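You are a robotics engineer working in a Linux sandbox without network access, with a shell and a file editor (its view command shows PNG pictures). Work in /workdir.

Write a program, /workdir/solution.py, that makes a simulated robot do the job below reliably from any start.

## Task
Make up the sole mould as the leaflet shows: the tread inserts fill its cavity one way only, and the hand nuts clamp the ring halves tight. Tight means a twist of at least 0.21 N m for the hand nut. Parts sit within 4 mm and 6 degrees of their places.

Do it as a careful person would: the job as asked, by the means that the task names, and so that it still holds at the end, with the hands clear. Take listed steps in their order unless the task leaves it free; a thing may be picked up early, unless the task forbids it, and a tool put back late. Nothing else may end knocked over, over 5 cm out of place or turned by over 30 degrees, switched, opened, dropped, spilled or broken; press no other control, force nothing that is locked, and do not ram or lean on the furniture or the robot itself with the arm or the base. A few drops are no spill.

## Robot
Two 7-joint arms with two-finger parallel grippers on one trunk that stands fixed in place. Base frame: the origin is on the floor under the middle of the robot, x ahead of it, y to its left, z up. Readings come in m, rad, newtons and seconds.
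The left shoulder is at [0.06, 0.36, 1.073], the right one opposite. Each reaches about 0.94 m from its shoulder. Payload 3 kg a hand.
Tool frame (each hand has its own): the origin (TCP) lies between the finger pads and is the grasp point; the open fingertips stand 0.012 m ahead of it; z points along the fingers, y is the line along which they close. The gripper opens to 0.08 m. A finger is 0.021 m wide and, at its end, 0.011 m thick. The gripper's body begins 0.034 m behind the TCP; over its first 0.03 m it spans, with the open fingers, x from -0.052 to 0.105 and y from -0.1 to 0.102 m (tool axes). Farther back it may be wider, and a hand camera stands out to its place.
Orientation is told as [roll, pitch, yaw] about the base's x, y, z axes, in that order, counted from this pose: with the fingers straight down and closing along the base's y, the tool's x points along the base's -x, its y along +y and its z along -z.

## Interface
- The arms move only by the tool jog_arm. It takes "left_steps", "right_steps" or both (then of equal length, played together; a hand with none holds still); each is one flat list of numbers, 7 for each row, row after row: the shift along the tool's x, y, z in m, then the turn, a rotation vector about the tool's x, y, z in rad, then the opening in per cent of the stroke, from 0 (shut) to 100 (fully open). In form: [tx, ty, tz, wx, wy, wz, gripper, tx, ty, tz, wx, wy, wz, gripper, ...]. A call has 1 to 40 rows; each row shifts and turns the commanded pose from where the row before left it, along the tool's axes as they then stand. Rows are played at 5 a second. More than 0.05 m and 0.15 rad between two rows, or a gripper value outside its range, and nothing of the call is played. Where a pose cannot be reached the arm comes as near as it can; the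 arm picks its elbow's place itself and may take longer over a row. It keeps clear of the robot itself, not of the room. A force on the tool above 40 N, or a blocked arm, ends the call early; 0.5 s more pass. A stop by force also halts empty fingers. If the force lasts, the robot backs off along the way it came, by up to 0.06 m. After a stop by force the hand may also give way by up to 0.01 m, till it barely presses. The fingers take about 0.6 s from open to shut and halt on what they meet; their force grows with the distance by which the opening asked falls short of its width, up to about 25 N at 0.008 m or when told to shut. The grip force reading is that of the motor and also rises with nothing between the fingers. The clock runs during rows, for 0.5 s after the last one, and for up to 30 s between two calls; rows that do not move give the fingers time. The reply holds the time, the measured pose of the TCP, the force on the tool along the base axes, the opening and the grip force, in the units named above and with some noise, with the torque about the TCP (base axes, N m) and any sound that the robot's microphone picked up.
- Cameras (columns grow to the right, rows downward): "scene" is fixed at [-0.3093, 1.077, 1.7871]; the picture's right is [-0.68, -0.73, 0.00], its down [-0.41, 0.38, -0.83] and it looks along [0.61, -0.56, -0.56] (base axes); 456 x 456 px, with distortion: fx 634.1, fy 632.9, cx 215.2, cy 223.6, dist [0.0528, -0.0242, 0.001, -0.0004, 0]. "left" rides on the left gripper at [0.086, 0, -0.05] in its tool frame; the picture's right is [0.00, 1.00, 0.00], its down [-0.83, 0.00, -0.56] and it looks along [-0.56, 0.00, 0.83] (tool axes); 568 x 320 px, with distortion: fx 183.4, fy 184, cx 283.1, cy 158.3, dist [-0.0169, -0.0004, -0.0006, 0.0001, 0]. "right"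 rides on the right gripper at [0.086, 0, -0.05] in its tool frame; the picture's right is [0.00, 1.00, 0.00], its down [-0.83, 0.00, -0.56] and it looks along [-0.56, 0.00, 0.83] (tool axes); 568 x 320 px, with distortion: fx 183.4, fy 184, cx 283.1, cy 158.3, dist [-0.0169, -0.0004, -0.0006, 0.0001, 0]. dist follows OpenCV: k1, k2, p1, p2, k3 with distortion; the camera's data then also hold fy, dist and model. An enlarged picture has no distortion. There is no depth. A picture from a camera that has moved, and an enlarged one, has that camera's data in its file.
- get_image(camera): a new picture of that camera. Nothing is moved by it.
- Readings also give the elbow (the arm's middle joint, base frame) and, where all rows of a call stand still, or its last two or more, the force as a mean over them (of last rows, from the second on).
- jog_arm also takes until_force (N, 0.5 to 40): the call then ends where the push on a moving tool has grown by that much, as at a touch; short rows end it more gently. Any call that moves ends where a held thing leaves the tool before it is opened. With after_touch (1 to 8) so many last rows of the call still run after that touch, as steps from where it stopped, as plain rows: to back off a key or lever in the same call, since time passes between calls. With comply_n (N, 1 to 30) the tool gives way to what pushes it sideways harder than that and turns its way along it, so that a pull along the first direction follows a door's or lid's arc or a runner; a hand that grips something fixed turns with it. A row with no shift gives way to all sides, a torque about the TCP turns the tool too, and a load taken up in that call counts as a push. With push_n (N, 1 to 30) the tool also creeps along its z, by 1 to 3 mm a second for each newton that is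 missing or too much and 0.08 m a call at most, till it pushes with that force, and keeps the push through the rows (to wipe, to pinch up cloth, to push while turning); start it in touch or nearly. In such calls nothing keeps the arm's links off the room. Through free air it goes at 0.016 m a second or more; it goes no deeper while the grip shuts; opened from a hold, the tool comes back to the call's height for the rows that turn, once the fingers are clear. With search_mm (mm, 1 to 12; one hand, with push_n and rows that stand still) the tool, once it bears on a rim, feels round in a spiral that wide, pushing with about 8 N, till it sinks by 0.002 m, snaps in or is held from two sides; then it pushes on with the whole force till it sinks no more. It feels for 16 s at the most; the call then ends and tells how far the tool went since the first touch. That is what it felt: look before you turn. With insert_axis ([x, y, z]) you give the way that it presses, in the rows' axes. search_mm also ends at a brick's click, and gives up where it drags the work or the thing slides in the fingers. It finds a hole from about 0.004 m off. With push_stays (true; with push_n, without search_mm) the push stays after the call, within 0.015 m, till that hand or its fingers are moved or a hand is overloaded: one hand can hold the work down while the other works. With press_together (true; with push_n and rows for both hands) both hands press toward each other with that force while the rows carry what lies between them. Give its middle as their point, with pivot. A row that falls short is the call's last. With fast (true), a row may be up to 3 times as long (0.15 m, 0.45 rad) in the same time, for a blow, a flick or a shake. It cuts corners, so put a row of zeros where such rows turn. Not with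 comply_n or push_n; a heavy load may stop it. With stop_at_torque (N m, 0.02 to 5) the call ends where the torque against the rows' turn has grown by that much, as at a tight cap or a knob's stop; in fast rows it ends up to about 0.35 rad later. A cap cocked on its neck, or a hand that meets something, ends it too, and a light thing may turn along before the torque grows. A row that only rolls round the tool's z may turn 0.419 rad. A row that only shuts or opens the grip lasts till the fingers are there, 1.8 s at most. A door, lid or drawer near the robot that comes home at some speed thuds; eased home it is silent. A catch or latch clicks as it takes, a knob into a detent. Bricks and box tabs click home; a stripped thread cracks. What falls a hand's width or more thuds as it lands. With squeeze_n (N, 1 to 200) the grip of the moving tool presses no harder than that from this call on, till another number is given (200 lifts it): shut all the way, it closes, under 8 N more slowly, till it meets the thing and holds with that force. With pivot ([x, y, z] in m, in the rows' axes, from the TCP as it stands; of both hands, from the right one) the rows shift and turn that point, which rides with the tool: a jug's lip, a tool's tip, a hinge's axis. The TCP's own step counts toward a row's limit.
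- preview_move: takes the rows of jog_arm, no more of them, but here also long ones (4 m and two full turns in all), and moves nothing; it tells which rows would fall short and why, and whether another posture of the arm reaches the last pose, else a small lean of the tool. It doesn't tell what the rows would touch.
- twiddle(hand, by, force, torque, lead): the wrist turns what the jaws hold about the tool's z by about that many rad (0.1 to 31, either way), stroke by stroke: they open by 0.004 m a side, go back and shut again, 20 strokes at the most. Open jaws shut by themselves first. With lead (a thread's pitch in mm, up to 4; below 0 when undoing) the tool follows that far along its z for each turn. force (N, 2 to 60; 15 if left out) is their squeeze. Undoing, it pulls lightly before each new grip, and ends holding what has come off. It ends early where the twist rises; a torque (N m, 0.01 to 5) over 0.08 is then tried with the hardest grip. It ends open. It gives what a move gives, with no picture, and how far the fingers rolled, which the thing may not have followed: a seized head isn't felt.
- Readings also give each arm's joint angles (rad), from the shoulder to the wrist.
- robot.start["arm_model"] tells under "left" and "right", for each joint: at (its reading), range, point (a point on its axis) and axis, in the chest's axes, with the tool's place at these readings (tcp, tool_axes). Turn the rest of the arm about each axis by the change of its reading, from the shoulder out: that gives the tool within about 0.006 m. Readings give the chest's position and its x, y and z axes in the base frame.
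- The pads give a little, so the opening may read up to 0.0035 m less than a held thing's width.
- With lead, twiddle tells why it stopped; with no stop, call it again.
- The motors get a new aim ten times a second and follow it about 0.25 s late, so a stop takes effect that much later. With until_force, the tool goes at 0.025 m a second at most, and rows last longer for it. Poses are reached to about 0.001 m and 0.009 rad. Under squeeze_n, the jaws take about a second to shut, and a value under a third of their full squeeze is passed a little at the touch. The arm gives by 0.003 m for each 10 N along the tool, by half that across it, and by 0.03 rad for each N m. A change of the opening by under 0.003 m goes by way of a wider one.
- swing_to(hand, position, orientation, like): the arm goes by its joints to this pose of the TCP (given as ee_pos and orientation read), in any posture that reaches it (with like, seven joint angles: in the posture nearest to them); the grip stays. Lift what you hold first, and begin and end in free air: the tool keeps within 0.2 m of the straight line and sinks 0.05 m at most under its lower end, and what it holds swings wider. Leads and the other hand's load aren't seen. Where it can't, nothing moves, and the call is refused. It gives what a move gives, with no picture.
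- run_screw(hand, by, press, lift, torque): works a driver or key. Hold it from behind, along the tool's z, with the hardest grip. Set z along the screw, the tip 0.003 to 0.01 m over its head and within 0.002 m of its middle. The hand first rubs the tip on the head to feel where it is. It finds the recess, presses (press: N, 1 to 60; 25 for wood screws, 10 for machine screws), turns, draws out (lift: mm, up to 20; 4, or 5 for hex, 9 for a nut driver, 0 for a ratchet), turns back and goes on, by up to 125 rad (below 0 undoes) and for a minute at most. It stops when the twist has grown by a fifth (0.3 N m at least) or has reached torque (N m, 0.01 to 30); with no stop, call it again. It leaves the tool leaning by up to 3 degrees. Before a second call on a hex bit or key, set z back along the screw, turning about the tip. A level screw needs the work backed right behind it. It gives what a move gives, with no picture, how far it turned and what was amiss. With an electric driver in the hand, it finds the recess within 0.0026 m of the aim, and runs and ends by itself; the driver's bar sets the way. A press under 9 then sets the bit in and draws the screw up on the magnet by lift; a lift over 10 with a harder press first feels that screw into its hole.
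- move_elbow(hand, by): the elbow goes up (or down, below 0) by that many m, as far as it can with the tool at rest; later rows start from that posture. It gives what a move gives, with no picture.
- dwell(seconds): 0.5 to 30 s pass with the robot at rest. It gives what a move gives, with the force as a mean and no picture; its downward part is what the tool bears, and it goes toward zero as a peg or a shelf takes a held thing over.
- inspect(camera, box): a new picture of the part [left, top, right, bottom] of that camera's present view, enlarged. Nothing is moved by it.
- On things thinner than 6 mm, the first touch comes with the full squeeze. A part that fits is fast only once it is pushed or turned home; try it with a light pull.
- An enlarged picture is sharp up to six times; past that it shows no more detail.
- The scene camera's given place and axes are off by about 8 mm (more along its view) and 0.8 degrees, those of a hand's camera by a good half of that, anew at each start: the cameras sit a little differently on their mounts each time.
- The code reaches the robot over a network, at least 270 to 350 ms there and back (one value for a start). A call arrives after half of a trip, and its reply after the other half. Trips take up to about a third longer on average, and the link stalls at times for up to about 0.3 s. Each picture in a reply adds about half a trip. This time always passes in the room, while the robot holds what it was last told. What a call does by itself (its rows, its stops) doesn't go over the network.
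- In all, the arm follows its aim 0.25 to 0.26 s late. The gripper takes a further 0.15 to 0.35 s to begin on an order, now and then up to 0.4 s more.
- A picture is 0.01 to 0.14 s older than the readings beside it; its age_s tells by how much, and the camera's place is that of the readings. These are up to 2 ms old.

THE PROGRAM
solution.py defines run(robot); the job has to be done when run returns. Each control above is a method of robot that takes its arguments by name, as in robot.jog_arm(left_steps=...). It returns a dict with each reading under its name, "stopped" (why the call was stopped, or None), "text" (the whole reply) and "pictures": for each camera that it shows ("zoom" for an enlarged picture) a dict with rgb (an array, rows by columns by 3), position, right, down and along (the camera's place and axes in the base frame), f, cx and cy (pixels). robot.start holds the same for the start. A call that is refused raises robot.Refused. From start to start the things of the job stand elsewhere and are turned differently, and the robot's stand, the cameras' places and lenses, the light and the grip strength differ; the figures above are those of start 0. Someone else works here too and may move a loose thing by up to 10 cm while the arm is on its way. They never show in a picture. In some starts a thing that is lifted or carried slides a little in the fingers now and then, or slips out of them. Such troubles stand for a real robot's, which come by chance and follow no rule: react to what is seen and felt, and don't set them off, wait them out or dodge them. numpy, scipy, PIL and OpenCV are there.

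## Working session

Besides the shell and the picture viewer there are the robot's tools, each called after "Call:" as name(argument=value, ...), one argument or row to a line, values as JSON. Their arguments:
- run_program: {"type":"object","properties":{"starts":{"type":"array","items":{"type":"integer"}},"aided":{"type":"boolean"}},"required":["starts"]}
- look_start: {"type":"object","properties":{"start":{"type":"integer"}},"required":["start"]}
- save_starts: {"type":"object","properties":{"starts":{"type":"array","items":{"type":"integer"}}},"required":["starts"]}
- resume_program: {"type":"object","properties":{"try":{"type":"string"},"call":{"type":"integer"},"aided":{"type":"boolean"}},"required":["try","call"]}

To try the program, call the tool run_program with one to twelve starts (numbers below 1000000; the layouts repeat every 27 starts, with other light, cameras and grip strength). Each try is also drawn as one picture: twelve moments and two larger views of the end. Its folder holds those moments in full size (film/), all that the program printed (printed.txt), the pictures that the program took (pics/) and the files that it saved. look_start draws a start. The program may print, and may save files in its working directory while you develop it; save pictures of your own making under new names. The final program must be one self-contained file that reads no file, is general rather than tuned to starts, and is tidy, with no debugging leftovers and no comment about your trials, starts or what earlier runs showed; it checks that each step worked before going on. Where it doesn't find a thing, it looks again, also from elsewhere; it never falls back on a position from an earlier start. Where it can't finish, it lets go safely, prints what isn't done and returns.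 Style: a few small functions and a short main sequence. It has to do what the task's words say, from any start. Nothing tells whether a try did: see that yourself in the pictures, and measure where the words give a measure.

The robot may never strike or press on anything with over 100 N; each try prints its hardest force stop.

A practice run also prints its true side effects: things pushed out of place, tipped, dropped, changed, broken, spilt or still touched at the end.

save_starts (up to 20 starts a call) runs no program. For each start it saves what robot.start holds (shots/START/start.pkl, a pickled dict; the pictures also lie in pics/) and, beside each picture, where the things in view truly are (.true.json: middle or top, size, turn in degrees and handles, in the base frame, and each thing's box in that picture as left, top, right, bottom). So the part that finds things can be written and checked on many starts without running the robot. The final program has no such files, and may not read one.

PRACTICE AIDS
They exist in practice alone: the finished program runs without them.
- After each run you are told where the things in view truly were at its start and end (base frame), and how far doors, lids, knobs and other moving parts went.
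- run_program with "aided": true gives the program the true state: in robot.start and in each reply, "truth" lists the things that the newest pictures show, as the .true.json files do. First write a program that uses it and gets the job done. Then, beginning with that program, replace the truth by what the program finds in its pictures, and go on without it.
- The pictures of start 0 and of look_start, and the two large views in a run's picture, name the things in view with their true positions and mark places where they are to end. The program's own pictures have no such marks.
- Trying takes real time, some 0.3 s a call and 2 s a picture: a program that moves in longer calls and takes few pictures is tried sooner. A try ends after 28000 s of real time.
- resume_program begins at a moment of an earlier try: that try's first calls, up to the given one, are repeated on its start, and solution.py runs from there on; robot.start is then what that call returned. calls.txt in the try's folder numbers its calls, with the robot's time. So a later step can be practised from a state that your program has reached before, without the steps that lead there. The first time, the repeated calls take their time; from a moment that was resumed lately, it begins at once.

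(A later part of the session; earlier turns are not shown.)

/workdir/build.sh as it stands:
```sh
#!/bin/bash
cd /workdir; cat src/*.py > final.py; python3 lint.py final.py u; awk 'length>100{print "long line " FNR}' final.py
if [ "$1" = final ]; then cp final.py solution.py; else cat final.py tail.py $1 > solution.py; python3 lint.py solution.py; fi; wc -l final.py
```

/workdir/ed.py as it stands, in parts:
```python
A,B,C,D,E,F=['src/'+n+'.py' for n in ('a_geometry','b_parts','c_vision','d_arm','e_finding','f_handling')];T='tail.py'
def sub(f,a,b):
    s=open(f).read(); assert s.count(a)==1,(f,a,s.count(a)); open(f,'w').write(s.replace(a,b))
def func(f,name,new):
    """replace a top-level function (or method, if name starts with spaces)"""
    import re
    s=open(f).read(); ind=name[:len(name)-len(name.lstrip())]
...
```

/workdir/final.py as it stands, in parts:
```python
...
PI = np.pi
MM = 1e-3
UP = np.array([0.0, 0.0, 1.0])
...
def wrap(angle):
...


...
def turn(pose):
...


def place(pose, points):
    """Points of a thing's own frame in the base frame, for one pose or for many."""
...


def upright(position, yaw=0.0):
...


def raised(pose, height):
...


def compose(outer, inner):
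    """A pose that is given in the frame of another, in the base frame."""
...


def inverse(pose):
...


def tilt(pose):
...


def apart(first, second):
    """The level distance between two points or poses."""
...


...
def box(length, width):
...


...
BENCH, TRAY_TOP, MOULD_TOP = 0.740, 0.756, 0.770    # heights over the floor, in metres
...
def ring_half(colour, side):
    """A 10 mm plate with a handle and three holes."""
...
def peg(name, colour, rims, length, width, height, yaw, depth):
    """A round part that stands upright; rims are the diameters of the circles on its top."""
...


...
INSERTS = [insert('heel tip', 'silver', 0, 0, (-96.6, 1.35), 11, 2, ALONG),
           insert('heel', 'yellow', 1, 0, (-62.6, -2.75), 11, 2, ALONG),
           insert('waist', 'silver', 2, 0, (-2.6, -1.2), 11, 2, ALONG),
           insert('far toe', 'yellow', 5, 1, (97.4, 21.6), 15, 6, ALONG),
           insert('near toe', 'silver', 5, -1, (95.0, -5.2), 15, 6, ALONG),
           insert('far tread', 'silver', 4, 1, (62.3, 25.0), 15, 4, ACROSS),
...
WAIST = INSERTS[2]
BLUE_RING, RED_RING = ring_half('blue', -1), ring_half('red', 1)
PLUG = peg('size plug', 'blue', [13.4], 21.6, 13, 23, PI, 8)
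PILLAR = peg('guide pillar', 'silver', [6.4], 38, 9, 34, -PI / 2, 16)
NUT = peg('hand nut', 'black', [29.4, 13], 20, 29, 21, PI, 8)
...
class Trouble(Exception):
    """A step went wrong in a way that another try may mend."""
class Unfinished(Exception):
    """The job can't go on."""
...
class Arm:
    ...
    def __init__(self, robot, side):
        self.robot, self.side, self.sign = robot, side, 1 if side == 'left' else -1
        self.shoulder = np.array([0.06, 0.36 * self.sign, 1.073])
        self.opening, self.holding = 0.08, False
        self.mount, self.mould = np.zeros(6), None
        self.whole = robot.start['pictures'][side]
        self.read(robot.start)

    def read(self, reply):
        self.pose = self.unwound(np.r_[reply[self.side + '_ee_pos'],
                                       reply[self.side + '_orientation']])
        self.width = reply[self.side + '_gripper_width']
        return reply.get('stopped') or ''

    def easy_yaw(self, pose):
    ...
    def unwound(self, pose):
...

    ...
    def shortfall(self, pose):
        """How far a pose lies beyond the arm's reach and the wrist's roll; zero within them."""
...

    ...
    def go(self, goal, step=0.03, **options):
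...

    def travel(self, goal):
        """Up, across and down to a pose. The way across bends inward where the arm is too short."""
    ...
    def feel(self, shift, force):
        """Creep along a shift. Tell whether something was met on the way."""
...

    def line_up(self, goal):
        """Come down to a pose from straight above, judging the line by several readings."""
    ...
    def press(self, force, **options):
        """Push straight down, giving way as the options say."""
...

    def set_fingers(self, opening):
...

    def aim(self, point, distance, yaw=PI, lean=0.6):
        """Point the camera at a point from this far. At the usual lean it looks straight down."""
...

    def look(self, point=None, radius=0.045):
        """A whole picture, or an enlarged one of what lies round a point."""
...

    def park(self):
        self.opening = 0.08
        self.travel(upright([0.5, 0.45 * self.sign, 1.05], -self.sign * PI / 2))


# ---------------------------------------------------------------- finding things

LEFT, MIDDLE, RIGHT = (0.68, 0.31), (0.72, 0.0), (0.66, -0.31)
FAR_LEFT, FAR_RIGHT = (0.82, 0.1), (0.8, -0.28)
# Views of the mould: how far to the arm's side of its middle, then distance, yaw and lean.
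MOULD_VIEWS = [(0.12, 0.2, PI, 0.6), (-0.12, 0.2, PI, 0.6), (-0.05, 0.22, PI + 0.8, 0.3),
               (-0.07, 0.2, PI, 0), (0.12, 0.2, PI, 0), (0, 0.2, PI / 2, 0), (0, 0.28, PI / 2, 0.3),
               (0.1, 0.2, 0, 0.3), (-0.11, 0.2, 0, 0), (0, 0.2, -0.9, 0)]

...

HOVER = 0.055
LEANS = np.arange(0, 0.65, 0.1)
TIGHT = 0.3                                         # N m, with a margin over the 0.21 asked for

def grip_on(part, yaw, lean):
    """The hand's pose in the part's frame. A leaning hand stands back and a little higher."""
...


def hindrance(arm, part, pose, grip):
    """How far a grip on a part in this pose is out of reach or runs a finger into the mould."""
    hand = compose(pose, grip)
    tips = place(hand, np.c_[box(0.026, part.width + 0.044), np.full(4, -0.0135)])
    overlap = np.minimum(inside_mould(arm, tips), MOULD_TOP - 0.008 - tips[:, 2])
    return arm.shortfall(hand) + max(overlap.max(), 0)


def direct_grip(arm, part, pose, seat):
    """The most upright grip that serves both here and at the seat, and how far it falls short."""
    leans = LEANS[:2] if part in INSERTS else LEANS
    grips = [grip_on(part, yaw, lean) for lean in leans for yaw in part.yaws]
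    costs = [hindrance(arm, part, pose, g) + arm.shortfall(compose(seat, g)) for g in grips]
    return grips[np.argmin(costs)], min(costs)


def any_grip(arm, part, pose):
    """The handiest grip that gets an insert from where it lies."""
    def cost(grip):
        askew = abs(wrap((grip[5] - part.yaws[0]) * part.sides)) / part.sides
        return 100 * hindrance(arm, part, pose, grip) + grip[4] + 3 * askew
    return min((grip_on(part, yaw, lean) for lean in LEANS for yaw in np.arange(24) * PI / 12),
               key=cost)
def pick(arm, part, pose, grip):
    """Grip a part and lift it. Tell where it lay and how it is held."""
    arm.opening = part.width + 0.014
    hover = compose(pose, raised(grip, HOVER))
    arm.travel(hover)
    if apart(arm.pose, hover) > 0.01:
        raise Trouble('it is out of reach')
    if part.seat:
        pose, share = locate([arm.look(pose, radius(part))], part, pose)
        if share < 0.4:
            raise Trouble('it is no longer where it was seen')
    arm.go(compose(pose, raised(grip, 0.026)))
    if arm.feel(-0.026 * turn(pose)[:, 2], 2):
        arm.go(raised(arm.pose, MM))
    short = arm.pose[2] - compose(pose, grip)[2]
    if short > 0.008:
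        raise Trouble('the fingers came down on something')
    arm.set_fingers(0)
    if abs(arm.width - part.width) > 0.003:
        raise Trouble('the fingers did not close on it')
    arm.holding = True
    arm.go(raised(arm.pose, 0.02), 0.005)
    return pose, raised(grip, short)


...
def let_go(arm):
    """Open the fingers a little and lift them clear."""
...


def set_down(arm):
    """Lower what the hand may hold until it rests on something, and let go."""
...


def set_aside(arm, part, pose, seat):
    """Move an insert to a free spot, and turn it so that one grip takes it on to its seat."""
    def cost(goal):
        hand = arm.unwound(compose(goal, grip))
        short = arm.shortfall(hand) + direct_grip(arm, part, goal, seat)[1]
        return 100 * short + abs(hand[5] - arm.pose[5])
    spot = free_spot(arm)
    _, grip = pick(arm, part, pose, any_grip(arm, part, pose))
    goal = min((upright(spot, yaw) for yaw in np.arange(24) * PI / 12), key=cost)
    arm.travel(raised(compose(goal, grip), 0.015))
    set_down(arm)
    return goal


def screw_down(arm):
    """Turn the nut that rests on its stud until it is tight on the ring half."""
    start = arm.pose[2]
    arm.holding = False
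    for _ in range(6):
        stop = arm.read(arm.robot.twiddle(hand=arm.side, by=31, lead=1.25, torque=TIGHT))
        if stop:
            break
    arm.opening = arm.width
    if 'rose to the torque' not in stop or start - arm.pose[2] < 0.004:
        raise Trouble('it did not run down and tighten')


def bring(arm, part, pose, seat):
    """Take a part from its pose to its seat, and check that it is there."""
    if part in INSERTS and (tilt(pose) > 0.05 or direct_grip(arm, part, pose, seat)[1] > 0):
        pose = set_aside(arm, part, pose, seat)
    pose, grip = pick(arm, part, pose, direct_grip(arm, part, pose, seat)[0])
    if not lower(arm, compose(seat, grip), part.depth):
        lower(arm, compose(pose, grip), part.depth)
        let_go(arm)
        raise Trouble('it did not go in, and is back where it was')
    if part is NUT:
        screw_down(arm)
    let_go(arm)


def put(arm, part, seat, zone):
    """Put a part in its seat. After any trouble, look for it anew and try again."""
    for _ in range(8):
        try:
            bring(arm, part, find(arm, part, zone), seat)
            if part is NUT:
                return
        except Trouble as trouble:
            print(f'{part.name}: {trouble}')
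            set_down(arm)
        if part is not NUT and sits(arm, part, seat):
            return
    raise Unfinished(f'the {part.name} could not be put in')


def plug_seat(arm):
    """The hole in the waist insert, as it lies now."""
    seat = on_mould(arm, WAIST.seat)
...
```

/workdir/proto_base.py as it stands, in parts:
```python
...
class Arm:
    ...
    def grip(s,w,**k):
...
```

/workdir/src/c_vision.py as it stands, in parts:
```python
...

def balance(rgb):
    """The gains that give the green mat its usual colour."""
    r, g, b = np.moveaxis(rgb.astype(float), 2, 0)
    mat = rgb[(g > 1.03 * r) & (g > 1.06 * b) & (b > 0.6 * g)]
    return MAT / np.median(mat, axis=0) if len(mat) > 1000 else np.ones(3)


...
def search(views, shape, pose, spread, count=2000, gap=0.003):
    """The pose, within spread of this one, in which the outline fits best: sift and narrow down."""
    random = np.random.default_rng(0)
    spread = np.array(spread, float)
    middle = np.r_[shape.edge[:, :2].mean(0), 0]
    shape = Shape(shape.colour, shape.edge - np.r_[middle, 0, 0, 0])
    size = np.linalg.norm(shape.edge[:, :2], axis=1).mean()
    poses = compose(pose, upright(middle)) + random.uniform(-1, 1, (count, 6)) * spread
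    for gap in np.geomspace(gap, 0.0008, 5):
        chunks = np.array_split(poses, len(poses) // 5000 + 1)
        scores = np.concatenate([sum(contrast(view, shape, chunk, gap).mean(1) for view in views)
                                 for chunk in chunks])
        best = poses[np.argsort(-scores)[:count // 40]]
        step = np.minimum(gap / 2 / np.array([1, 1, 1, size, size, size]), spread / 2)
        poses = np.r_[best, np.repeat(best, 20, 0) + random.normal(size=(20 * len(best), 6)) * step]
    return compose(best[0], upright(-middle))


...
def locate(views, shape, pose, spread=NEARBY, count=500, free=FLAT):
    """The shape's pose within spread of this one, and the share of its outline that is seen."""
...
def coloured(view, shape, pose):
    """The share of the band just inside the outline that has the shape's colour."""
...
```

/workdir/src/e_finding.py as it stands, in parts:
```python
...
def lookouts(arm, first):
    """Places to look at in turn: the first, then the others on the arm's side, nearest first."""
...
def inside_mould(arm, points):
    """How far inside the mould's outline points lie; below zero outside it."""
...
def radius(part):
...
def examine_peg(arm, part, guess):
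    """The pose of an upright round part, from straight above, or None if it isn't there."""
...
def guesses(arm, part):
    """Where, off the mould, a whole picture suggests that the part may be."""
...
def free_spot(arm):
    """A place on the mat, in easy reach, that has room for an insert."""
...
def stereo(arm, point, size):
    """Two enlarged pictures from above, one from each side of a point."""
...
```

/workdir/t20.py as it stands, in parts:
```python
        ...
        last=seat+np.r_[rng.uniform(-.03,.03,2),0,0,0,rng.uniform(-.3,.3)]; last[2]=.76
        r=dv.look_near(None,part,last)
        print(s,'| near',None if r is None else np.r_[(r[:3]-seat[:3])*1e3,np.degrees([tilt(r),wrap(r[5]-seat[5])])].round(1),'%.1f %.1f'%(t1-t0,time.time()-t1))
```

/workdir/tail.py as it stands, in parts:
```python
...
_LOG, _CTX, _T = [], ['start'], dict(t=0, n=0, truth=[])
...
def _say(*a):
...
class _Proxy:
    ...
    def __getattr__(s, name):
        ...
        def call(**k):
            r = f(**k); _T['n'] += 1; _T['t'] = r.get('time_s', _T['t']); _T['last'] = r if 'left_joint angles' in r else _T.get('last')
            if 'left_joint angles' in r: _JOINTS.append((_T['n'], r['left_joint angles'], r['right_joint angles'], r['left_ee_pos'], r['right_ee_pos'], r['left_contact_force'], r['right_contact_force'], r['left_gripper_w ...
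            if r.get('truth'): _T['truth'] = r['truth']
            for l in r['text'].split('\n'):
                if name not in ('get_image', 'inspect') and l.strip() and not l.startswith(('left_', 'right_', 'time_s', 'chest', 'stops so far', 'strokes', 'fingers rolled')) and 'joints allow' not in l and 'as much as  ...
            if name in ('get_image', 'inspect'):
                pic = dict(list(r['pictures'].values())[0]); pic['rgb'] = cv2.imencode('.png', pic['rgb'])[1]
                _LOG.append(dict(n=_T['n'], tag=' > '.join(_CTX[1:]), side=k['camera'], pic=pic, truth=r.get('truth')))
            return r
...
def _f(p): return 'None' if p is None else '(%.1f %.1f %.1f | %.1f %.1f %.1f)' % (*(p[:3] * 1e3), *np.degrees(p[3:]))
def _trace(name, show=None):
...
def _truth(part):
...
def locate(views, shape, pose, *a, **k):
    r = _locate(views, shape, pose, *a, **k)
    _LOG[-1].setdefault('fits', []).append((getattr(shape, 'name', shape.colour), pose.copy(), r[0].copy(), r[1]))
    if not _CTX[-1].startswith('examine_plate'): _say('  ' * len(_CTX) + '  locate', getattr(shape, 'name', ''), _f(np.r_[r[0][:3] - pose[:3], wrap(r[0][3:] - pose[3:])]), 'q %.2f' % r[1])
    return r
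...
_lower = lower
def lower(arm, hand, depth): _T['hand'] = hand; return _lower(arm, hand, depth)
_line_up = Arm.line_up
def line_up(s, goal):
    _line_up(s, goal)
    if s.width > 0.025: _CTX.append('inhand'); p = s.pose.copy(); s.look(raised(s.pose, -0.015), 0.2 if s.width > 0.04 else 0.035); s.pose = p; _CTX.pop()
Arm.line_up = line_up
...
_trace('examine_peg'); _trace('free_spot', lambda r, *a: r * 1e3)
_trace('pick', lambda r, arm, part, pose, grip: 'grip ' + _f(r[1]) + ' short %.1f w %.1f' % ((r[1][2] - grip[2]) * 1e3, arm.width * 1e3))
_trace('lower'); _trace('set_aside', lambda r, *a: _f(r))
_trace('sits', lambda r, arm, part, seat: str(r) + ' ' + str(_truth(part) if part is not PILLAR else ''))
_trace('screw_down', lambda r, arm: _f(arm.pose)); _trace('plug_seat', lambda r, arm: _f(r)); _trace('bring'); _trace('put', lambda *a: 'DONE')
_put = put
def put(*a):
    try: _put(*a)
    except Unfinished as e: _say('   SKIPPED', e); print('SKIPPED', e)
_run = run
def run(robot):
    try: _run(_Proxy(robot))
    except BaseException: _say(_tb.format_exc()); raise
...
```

```bash
cd /workdir; python3 - <<'EOF'
from ed import *
func(E,'look_near','''
def settle(views, part, pose):
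    """A part's pose close to this one, level or not, and the share of its outline that is seen."""
    slant = 0.25 if part in INSERTS else 0.05 if part.seat else 0
    return locate(views, part, pose, (0.005, 0.005, 0.005, slant, slant, 0.1), 3000,
                  range(6 if part.seat else 3))


def look_near(arm, part, last):
    """The pose of a part that has come to rest near this pose, or None if it isn't there."""
    views = stereo(arm, last, radius(part) + 0.035)
    slant, spin = (0.3, PI) if part in INSERTS else (0.1, 0.4) if part.seat else (0, 0)
    starts = [search(views, part, last + (x, y, 0, 0, 0, 0),
                     (0.015, 0.015, 0.023, slant, slant, spin), 8000, 0.004)
              for x in (-0.028, 0, 0.028) for y in (-0.028, 0, 0.028)]
    pose, share = max((settle(views, part, start) for start in [last] + starts), key=lambda f: f[1])
    if share < 0.55:
        return None
    if not part.seat:
        return examine_peg(arm, part, pose)
    flat = tilt(pose) < 0.07 and pose[2] < BENCH + 0.005
    return upright((*pose[:2], BENCH), pose[5]) if flat else pose


def sits(arm, part, seat):
    """Whether the part is seen down in its seat."""
    if not part.seat:
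        pose = examine_peg(arm, part, seat)
        return pose is not None and apart(pose, seat) < 0.004
    views = stereo(arm, seat, radius(part))
    pose, share = settle(views, part, seat)
    seen = share > 0.45 and max(coloured(view, part, pose) for view in views) > 0.6
    return seen and apart(pose, seat) < 0.005 and pose[2] < seat[2] + 0.005 and tilt(pose) < 0.1
''')
sub(B,"PLUG = peg('size plug', 'blue', [13.4], 21.6, 13, 23, PI, 8)","PLUG = peg('size plug', 'blue', [13.4], 21.6, 13, 25, PI, 8)")
sub(D,'''        self.opening, self.holding = 0.08, False
''','''        self.opening, self.holding, self.grip = 0.08, False, np.zeros(6)
        self.blocked = []                           # poses that the fingers could not get down to
''')
sub(D,'''        self.width = reply[self.side + '_gripper_width']
''','''        self.width = reply[self.side + '_gripper_width']
        self.joints = reply[self.side + '_joint angles']
''')
func(D,'    park','''
    def park(self):
        """Move out of the way, and untwist the shoulder if it has wound itself round."""
        self.opening = 0.08
        self.travel(upright([0.55, 0.45 * self.sign, 1.05], -self.sign * PI / 2))
        if self.wound_up():
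            self.read(self.robot.swing_to(hand=self.side, position=self.pose[:3].tolist(),
                                          orientation=wrap(self.pose[3:]).tolist(),
                                          like=self.robot.start[self.side + '_joint angles']))

    def wound_up(self):
        return max(abs(self.joints[0]), abs(self.joints[2])) > 1.5
''')
sub(F,"LEANS = np.arange(0, 0.65, 0.1)\n","LEANS = np.arange(0, 0.65, 0.1)\n")
func(F,'hindrance','''
def askew(part, grip):
    """How far the closing fingers will turn a part to make it square with them."""
    return wrap((grip[5] - part.yaws[0]) * part.sides) / part.sides


def hindrance(arm, part, pose, grip):
    """How far a grip on a part in this pose is out of reach or runs a finger into something."""
    hand = compose(pose, grip)
    tips = place(hand, np.c_[box(0.026, part.width + 0.044), np.full(4, -0.0135)])
    overlap = np.minimum(inside_mould(arm, tips), MOULD_TOP - 0.008 - tips[:, 2])
    failed = sum(apart(hand, other) < 0.012 and abs(np.sin(hand[5] - other[5])) < 0.35
                 for other in arm.blocked)
    return arm.shortfall(hand) + max(overlap.max(), 0) + 0.005 * failed
''')
func(F,'direct_grip','''
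def direct_grip(arm, part, pose, seat):
    """The plainest grip that serves both here and at the seat, and how far it falls short."""
    def cost(grip):
        square = grip - (0, 0, 0, 0, 0, askew(part, grip))
        return hindrance(arm, part, pose, grip) + arm.shortfall(compose(seat, square))
    stances = [(lean, 0) for lean in (LEANS[:2] if part in INSERTS else LEANS)]
    if part in RINGS:
        stances += [(lean, off) for lean in (0.6, 0.7) for off in (0.15, -0.15, 0.3, -0.3, 0.4, -0.4)]
    best = min((grip_on(part, yaw + off, lean) for lean, off in stances for yaw in part.yaws),
               key=cost)
    return best, cost(best)
''')
sub(F,'''        askew = abs(wrap((grip[5] - part.yaws[0]) * part.sides)) / part.sides
        return 100 * hindrance(arm, part, pose, grip) + grip[4] + 3 * askew
''','''        return 100 * hindrance(arm, part, pose, grip) + grip[4] + 3 * abs(askew(part, grip))
''')
sub(B,"BLUE_RING, RED_RING = ring_half('blue', -1), ring_half('red', 1)","RINGS = BLUE_RING, RED_RING = ring_half('blue', -1), ring_half('red', 1)")
func(F,'pick','''
def approach(arm, part, pose, grip):
    """Hover over a part and make sure that it is still there. Tell its pose as seen from there."""
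    arm.opening, arm.grip = part.width + 0.014, grip
    hover = compose(pose, raised(grip, HOVER))
    arm.travel(hover)
    if apart(arm.pose, hover) > 0.01:
        raise Trouble('it is out of reach')
    if not part.seat:
        return pose
    seen, share = locate([arm.look(pose, radius(part))], part, pose)
    if share < 0.4:
        raise Trouble('it is no longer where it was seen')
    return seen if pose[2] == BENCH else pose


def pick(arm, part, pose, grip):
    """Grip a part and lift it. Tell the pose from which the hand took it."""
    pose = approach(arm, part, pose, grip)
    hand, (_, closing, up) = compose(pose, grip), turn(pose).T
    arm.go(compose(pose, raised(grip, 0.026)))
    if arm.feel(-0.026 * up, 2):
        arm.go(raised(arm.pose, MM))
    if arm.pose[2] > hand[2] + 0.008:
        arm.blocked.append(hand)
        raise Trouble('the fingers came down on something')
    before = arm.pose[:3]
    arm.set_fingers(0)
    if abs(arm.width - part.width) > 0.003:
        raise Trouble('the fingers did not close on it')
    off, closing = (before + arm.pose[:3]) / 2 - hand[:3], turn(hand)[:, 1]
    hand[:3] += off - closing * (off @ closing)
    pose = compose(pose, upright((0, 0, 0), askew(part, grip)))
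    arm.holding, arm.grip = True, compose(inverse(pose), hand)
    arm.go(raised(arm.pose, 0.02), 0.005)
    return pose
''')
sub(F,"hand, (_, closing, up) = compose(pose, grip), turn(pose).T","hand = compose(pose, grip)")
sub(F,"-0.026 * up,","-0.026 * turn(pose)[:, 2],")
func(F,'lower','''
def lower(arm, part, seat):
    """Lower the held part into a seat, feeling for the way in. Tell whether it went in."""
    hand = compose(seat, arm.grip)
    arm.travel(raised(hand, part.depth + 0.025))
    arm.line_up(raised(hand, part.depth + 0.006))
    arm.feel(-UP * (part.depth + 0.01), 5)
    for options in (dict(comply_n=1), dict(search_mm=3)):
        if arm.pose[2] > hand[2] + 0.0028:
            arm.press(14, **options)
    return arm.pose[2] < hand[2] + 0.6 * part.depth
''')
func(F,'set_aside','''
def set_aside(arm, part, pose, seat):
    """Move an insert to a free spot, and turn it so that one grip takes it on to its seat."""
    def cost(goal):
        hand = arm.unwound(compose(goal, arm.grip))
        short = arm.shortfall(hand) + direct_grip(arm, part, goal, seat)[1]
        return 100 * short + abs(hand[5] - arm.pose[5])
    spot = free_spot(arm)
    pick(arm, part, pose, any_grip(arm, part, pose))
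    goal = min((upright(spot, yaw) for yaw in np.arange(24) * PI / 12), key=cost)
    arm.travel(raised(compose(goal, arm.grip), 0.015))
    set_down(arm)
    return goal
''')
func(F,'screw_down','''
def twist(arm):
    """Turn the nut until it is tight, which the wrist feels. Tell whether it came to that."""
    for _ in range(6):
        stop = arm.read(arm.robot.twiddle(hand=arm.side, by=31, lead=1.25, torque=TIGHT))
        arm.opening, arm.holding = arm.width, False
        if stop:
            break
    return 'rose to the torque' in stop


def screw_down(arm, stud):
    """Run the nut that rests on a stud down, and try it again with the fingers well clear."""
    start = arm.pose[2]
    if not twist(arm) or start - arm.pose[2] < 0.004:
        raise Trouble('it did not run down and tighten')
    arm.go(raised(arm.pose, stud[2] - NUT.depth + NUT.height + 0.002 - arm.pose[2]))
    if not twist(arm):
        raise Trouble('it is not tight')
''')
func(F,'bring','''
def bring(arm, part, pose, seat):
    """Take a part from its pose to its seat."""
    if part in INSERTS and direct_grip(arm, part, pose, seat)[1] > 0:
        pose = set_aside(arm, part, pose, seat)
    pose = pick(arm, part, pose, direct_grip(arm, part, pose, seat)[0])
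    if not lower(arm, part, seat):
        lower(arm, part, pose)
        let_go(arm)
        raise Trouble('it did not go in, and is back where it was')
    if part is NUT:
        screw_down(arm, seat)
    let_go(arm)
''')
func(F,'put','''
def put(arm, part, seat, zone):
    """Put a part in its seat and check it. After any trouble, look for it anew and try again."""
    last = None
    for _ in range(8):
        try:
            bring(arm, part, find(arm, part, zone, last), seat)
            if part is NUT:
                return
        except Trouble as trouble:
            print(f'{part.name}: {trouble}')
            set_down(arm)
        last = upright((*arm.pose[:2], 0.763), arm.pose[5] - arm.grip[5])
        if part is not NUT and sits(arm, part, seat):
            return
    raise Unfinished(f'the {part.name} could not be put in')
''')
func(E,'find','''
def find(arm, part, zone, last):
    """The part's pose: look where the hand last had it, then in its zone, then in the others."""
    if arm.wound_up():
        arm.park()
    pose = None if last is None or part is PILLAR else look_near(arm, part, last)
    if pose is not None:
        return pose
    for lookout in lookouts(arm, zone):
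        arm.opening = 0.08
        arm.aim(lookout, 0.36 if part.seat else 0.25)
        for guess in guesses(arm, part):
            pose = (examine_plate if part.seat else examine_peg)(arm, part, guess)
            if pose is not None:
                return pose
    raise Unfinished(f'the {part.name} was not found')
''')
sub(T,"def lower(arm, hand, depth): _T['hand'] = hand; return _lower(arm, hand, depth)","def lower(arm, part, seat): _T['hand'] = compose(seat, arm.grip); return _lower(arm, part, seat)")
sub(T,"""'grip ' + _f(r[1]) + ' short %.1f w %.1f' % ((r[1][2] - grip[2]) * 1e3, arm.width * 1e3))""","""'grip ' + _f(arm.grip) + ' short %.1f w %.1f askew %.2f' % ((arm.grip[2] - grip[2]) * 1e3, arm.width * 1e3, askew(part, grip)))""")
sub(T,"_trace('screw_down', lambda r, arm: _f(arm.pose));","_trace('screw_down', lambda r, arm, *a: _f(arm.pose)); _trace('twist', lambda r, arm: str(r) + _f(arm.pose) + _T['last']['text'][-200:].replace('\\n', ' ')); _trace('look_near', lambda r, arm, part, *a: _f(r) + ' ' + str(_truth(part)));")
sub(T,"if not _CTX[-1].startswith('examine_plate'):","if not _CTX[-1].startswith(('examine_plate', 'look_near')):")
sub(T,"if s.width > 0.025: _CTX","if s.width > 0.04: _CTX")
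sub(T,"            if 'left_joint angles' in r: _JOINTS","            if name == 'swing_to': _say('   SWING', np.round(r[k['hand'] + '_joint angles'], 2).tolist())\n            if 'left_joint angles' in r: _JOINTS")
EOF
./build.sh; python3 t20.py 024_start6 | tail -3
```

```text
unused: ['run']
long line 757
929 final.py
6 466 near ball q 0.88 d 3.9 z 4.7 tilt 13.9  | near [  0.4   4.2   4.3  14.4 -92.4] 0.3 9.4
6 717 blue ring q 0.82 d 0.5 z 0.2 tilt 0.3  | near [ 0.2  0.5  0.2  0.3 -0.3] 0.9 19.5
6 748 red ring  q 0.53 d 3.1 z 1.3 tilt 0.2  | near None 0.5 18.0
```

```bash
cd /workdir; python3 - <<'EOF'
from ed import *
func(E,'look_near','''
def look_near(arm, part, last):
    """The pose of a part that has come to rest near this pose, or None if it isn't there."""
    def attempt(position, across, height, count):
        return settle(views, part, search(views, part, upright(position, last[5]),
                                          (across, across, height, slant, slant, spin), count))
    views = stereo(arm, last, radius(part) + 0.035)
    slant, spin = (0.3, PI) if part in INSERTS else (0.1, 0.4) if part.seat else (0, 0)
    fits = [settle(views, part, last)]
    fits += [attempt(last[:3] + (x, y, 0), 0.015, 0.023, 8000)
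             for x in (-0.028, 0, 0.028) for y in (-0.028, 0, 0.028)]
    fits += [attempt(best_of(fits)[0][:3], 0.006, 0.004, 8000) for _ in range(4)]
    pose, share = best_of(fits)
    if share < 0.55:
        return None
    if not part.seat:
        return examine_peg(arm, part, pose)
    flat = tilt(pose) < 0.07 and pose[2] < BENCH + 0.005
    return upright((*pose[:2], BENCH), pose[5]) if flat else pose
''')
sub(E,'''def settle(''','''def best_of(fits):
    return max(fits, key=lambda pose_and_share: pose_and_share[1])


def settle(''')
sub(C,"    random = np.random.default_rng(0)\n","")
sub(C,"random.uniform","RANDOM.uniform"); sub(C,"random.normal","RANDOM.normal")
sub(C,"\n\ndef balance(","RANDOM = np.random.default_rng(0)\n\n\ndef balance(")
sub(E,"pose[2] < seat[2] + 0.005 and tilt(pose) < 0.1","pose[2] < seat[2] + 0.005 and tilt(pose) < 0.09")
sub(E,"    raise Unfinished(f'the {part.name} was not found')\n","")
func(F,'put','''
def put(arm, part, seat, zone):
    """Put a part in its seat and check it. After any trouble, look for it anew and try again."""
    last = None
    for _ in range(TRIES):
        pose = find(arm, part, zone, last)
        if pose is not None:
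            try:
                bring(arm, part, pose, seat)
                if part is NUT:
                    return
            except Trouble as trouble:
                print(f'{part.name}: {trouble}')
                set_down(arm)
            last = upright((*arm.pose[:2], 0.763), arm.pose[5] - arm.grip[5])
        if part is not NUT and sits(arm, part, seat):
            return
    raise Unfinished(f'the {part.name} ' + ('was not found' if pose is None else 'did not go in'))
''')
sub(F,"HOVER = 0.055\n","TRIES = 8\nHOVER = 0.055\n")
sub(F,"""        stances += [(lean, off) for lean in (0.6, 0.7) for off in (0.15, -0.15, 0.3, -0.3, 0.4, -0.4)]
""","""        stances += [(lean, way * off) for lean in (0.6, 0.7) for off in (0.15, 0.3, 0.4)
                    for way in (1, -1)]
""")
sub(T,"_put = put\n","""_put = put
_find = find
def find(arm, part, zone, last):
    r = _find(arm, part, zone, last); _T['lost'] = _T.get('lost', 0) + 1 if r is None else 0
    if _T['lost'] >= 2: _T['lost'] = 0; raise Unfinished('lost twice ' + part.name)
    return r
""")
EOF
./build.sh; (python3 t20.py 024_start1 > /tmp/o1.txt & python3 t20.py 024_start6 > /tmp/o2.txt; wait); cat /tmp/o1.txt /tmp/o2.txt | cut -c1-120 | grep -E "None|heel inse|near ball"
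```

```text
unused: ['run']
940 final.py
1 137 heel inse q 0.78 d 4.0 z 4.1 tilt 9.4  | near [-3.9 -1.   4.1  9.4 -0.4] 0.4 26.2
1 280 far tread q 0.24 d 6.6 z -2.3 tilt 21.6 ABSENT | near None 0.3 17.2
1 436 near ball q 0.97 d 1.7 z -0.0 tilt 0.5  | near [ 1.   1.3 -0.   0.5 -0.4] 0.3 15.7
1 661 blue ring q 0.41 d 5.1 z -0.3 tilt 5.6 ABSENT | near None 1.1 32.9
6 140 heel inse q 0.62 d 0.5 z -0.4 tilt 0.2  | near [-1.2 -0.  -0.1  0.3 -0.6] 0.5 26.0
6 185 far toe i q 0.26 d 1.9 z -4.3 tilt 24.3 ABSENT | near None 0.3 12.7
6 372 far ball  q 0.25 d 5.9 z 3.4 tilt 13.8 ABSENT | near None 0.4 14.8
6 466 near ball q 0.88 d 3.9 z 4.6 tilt 13.8  | near [ 0.8  3.8  4.7 13.9  0.4] 0.4 15.2
6 748 red ring  q 0.53 d 3.1 z 1.3 tilt 0.2  | near None 0.5 39.9
```

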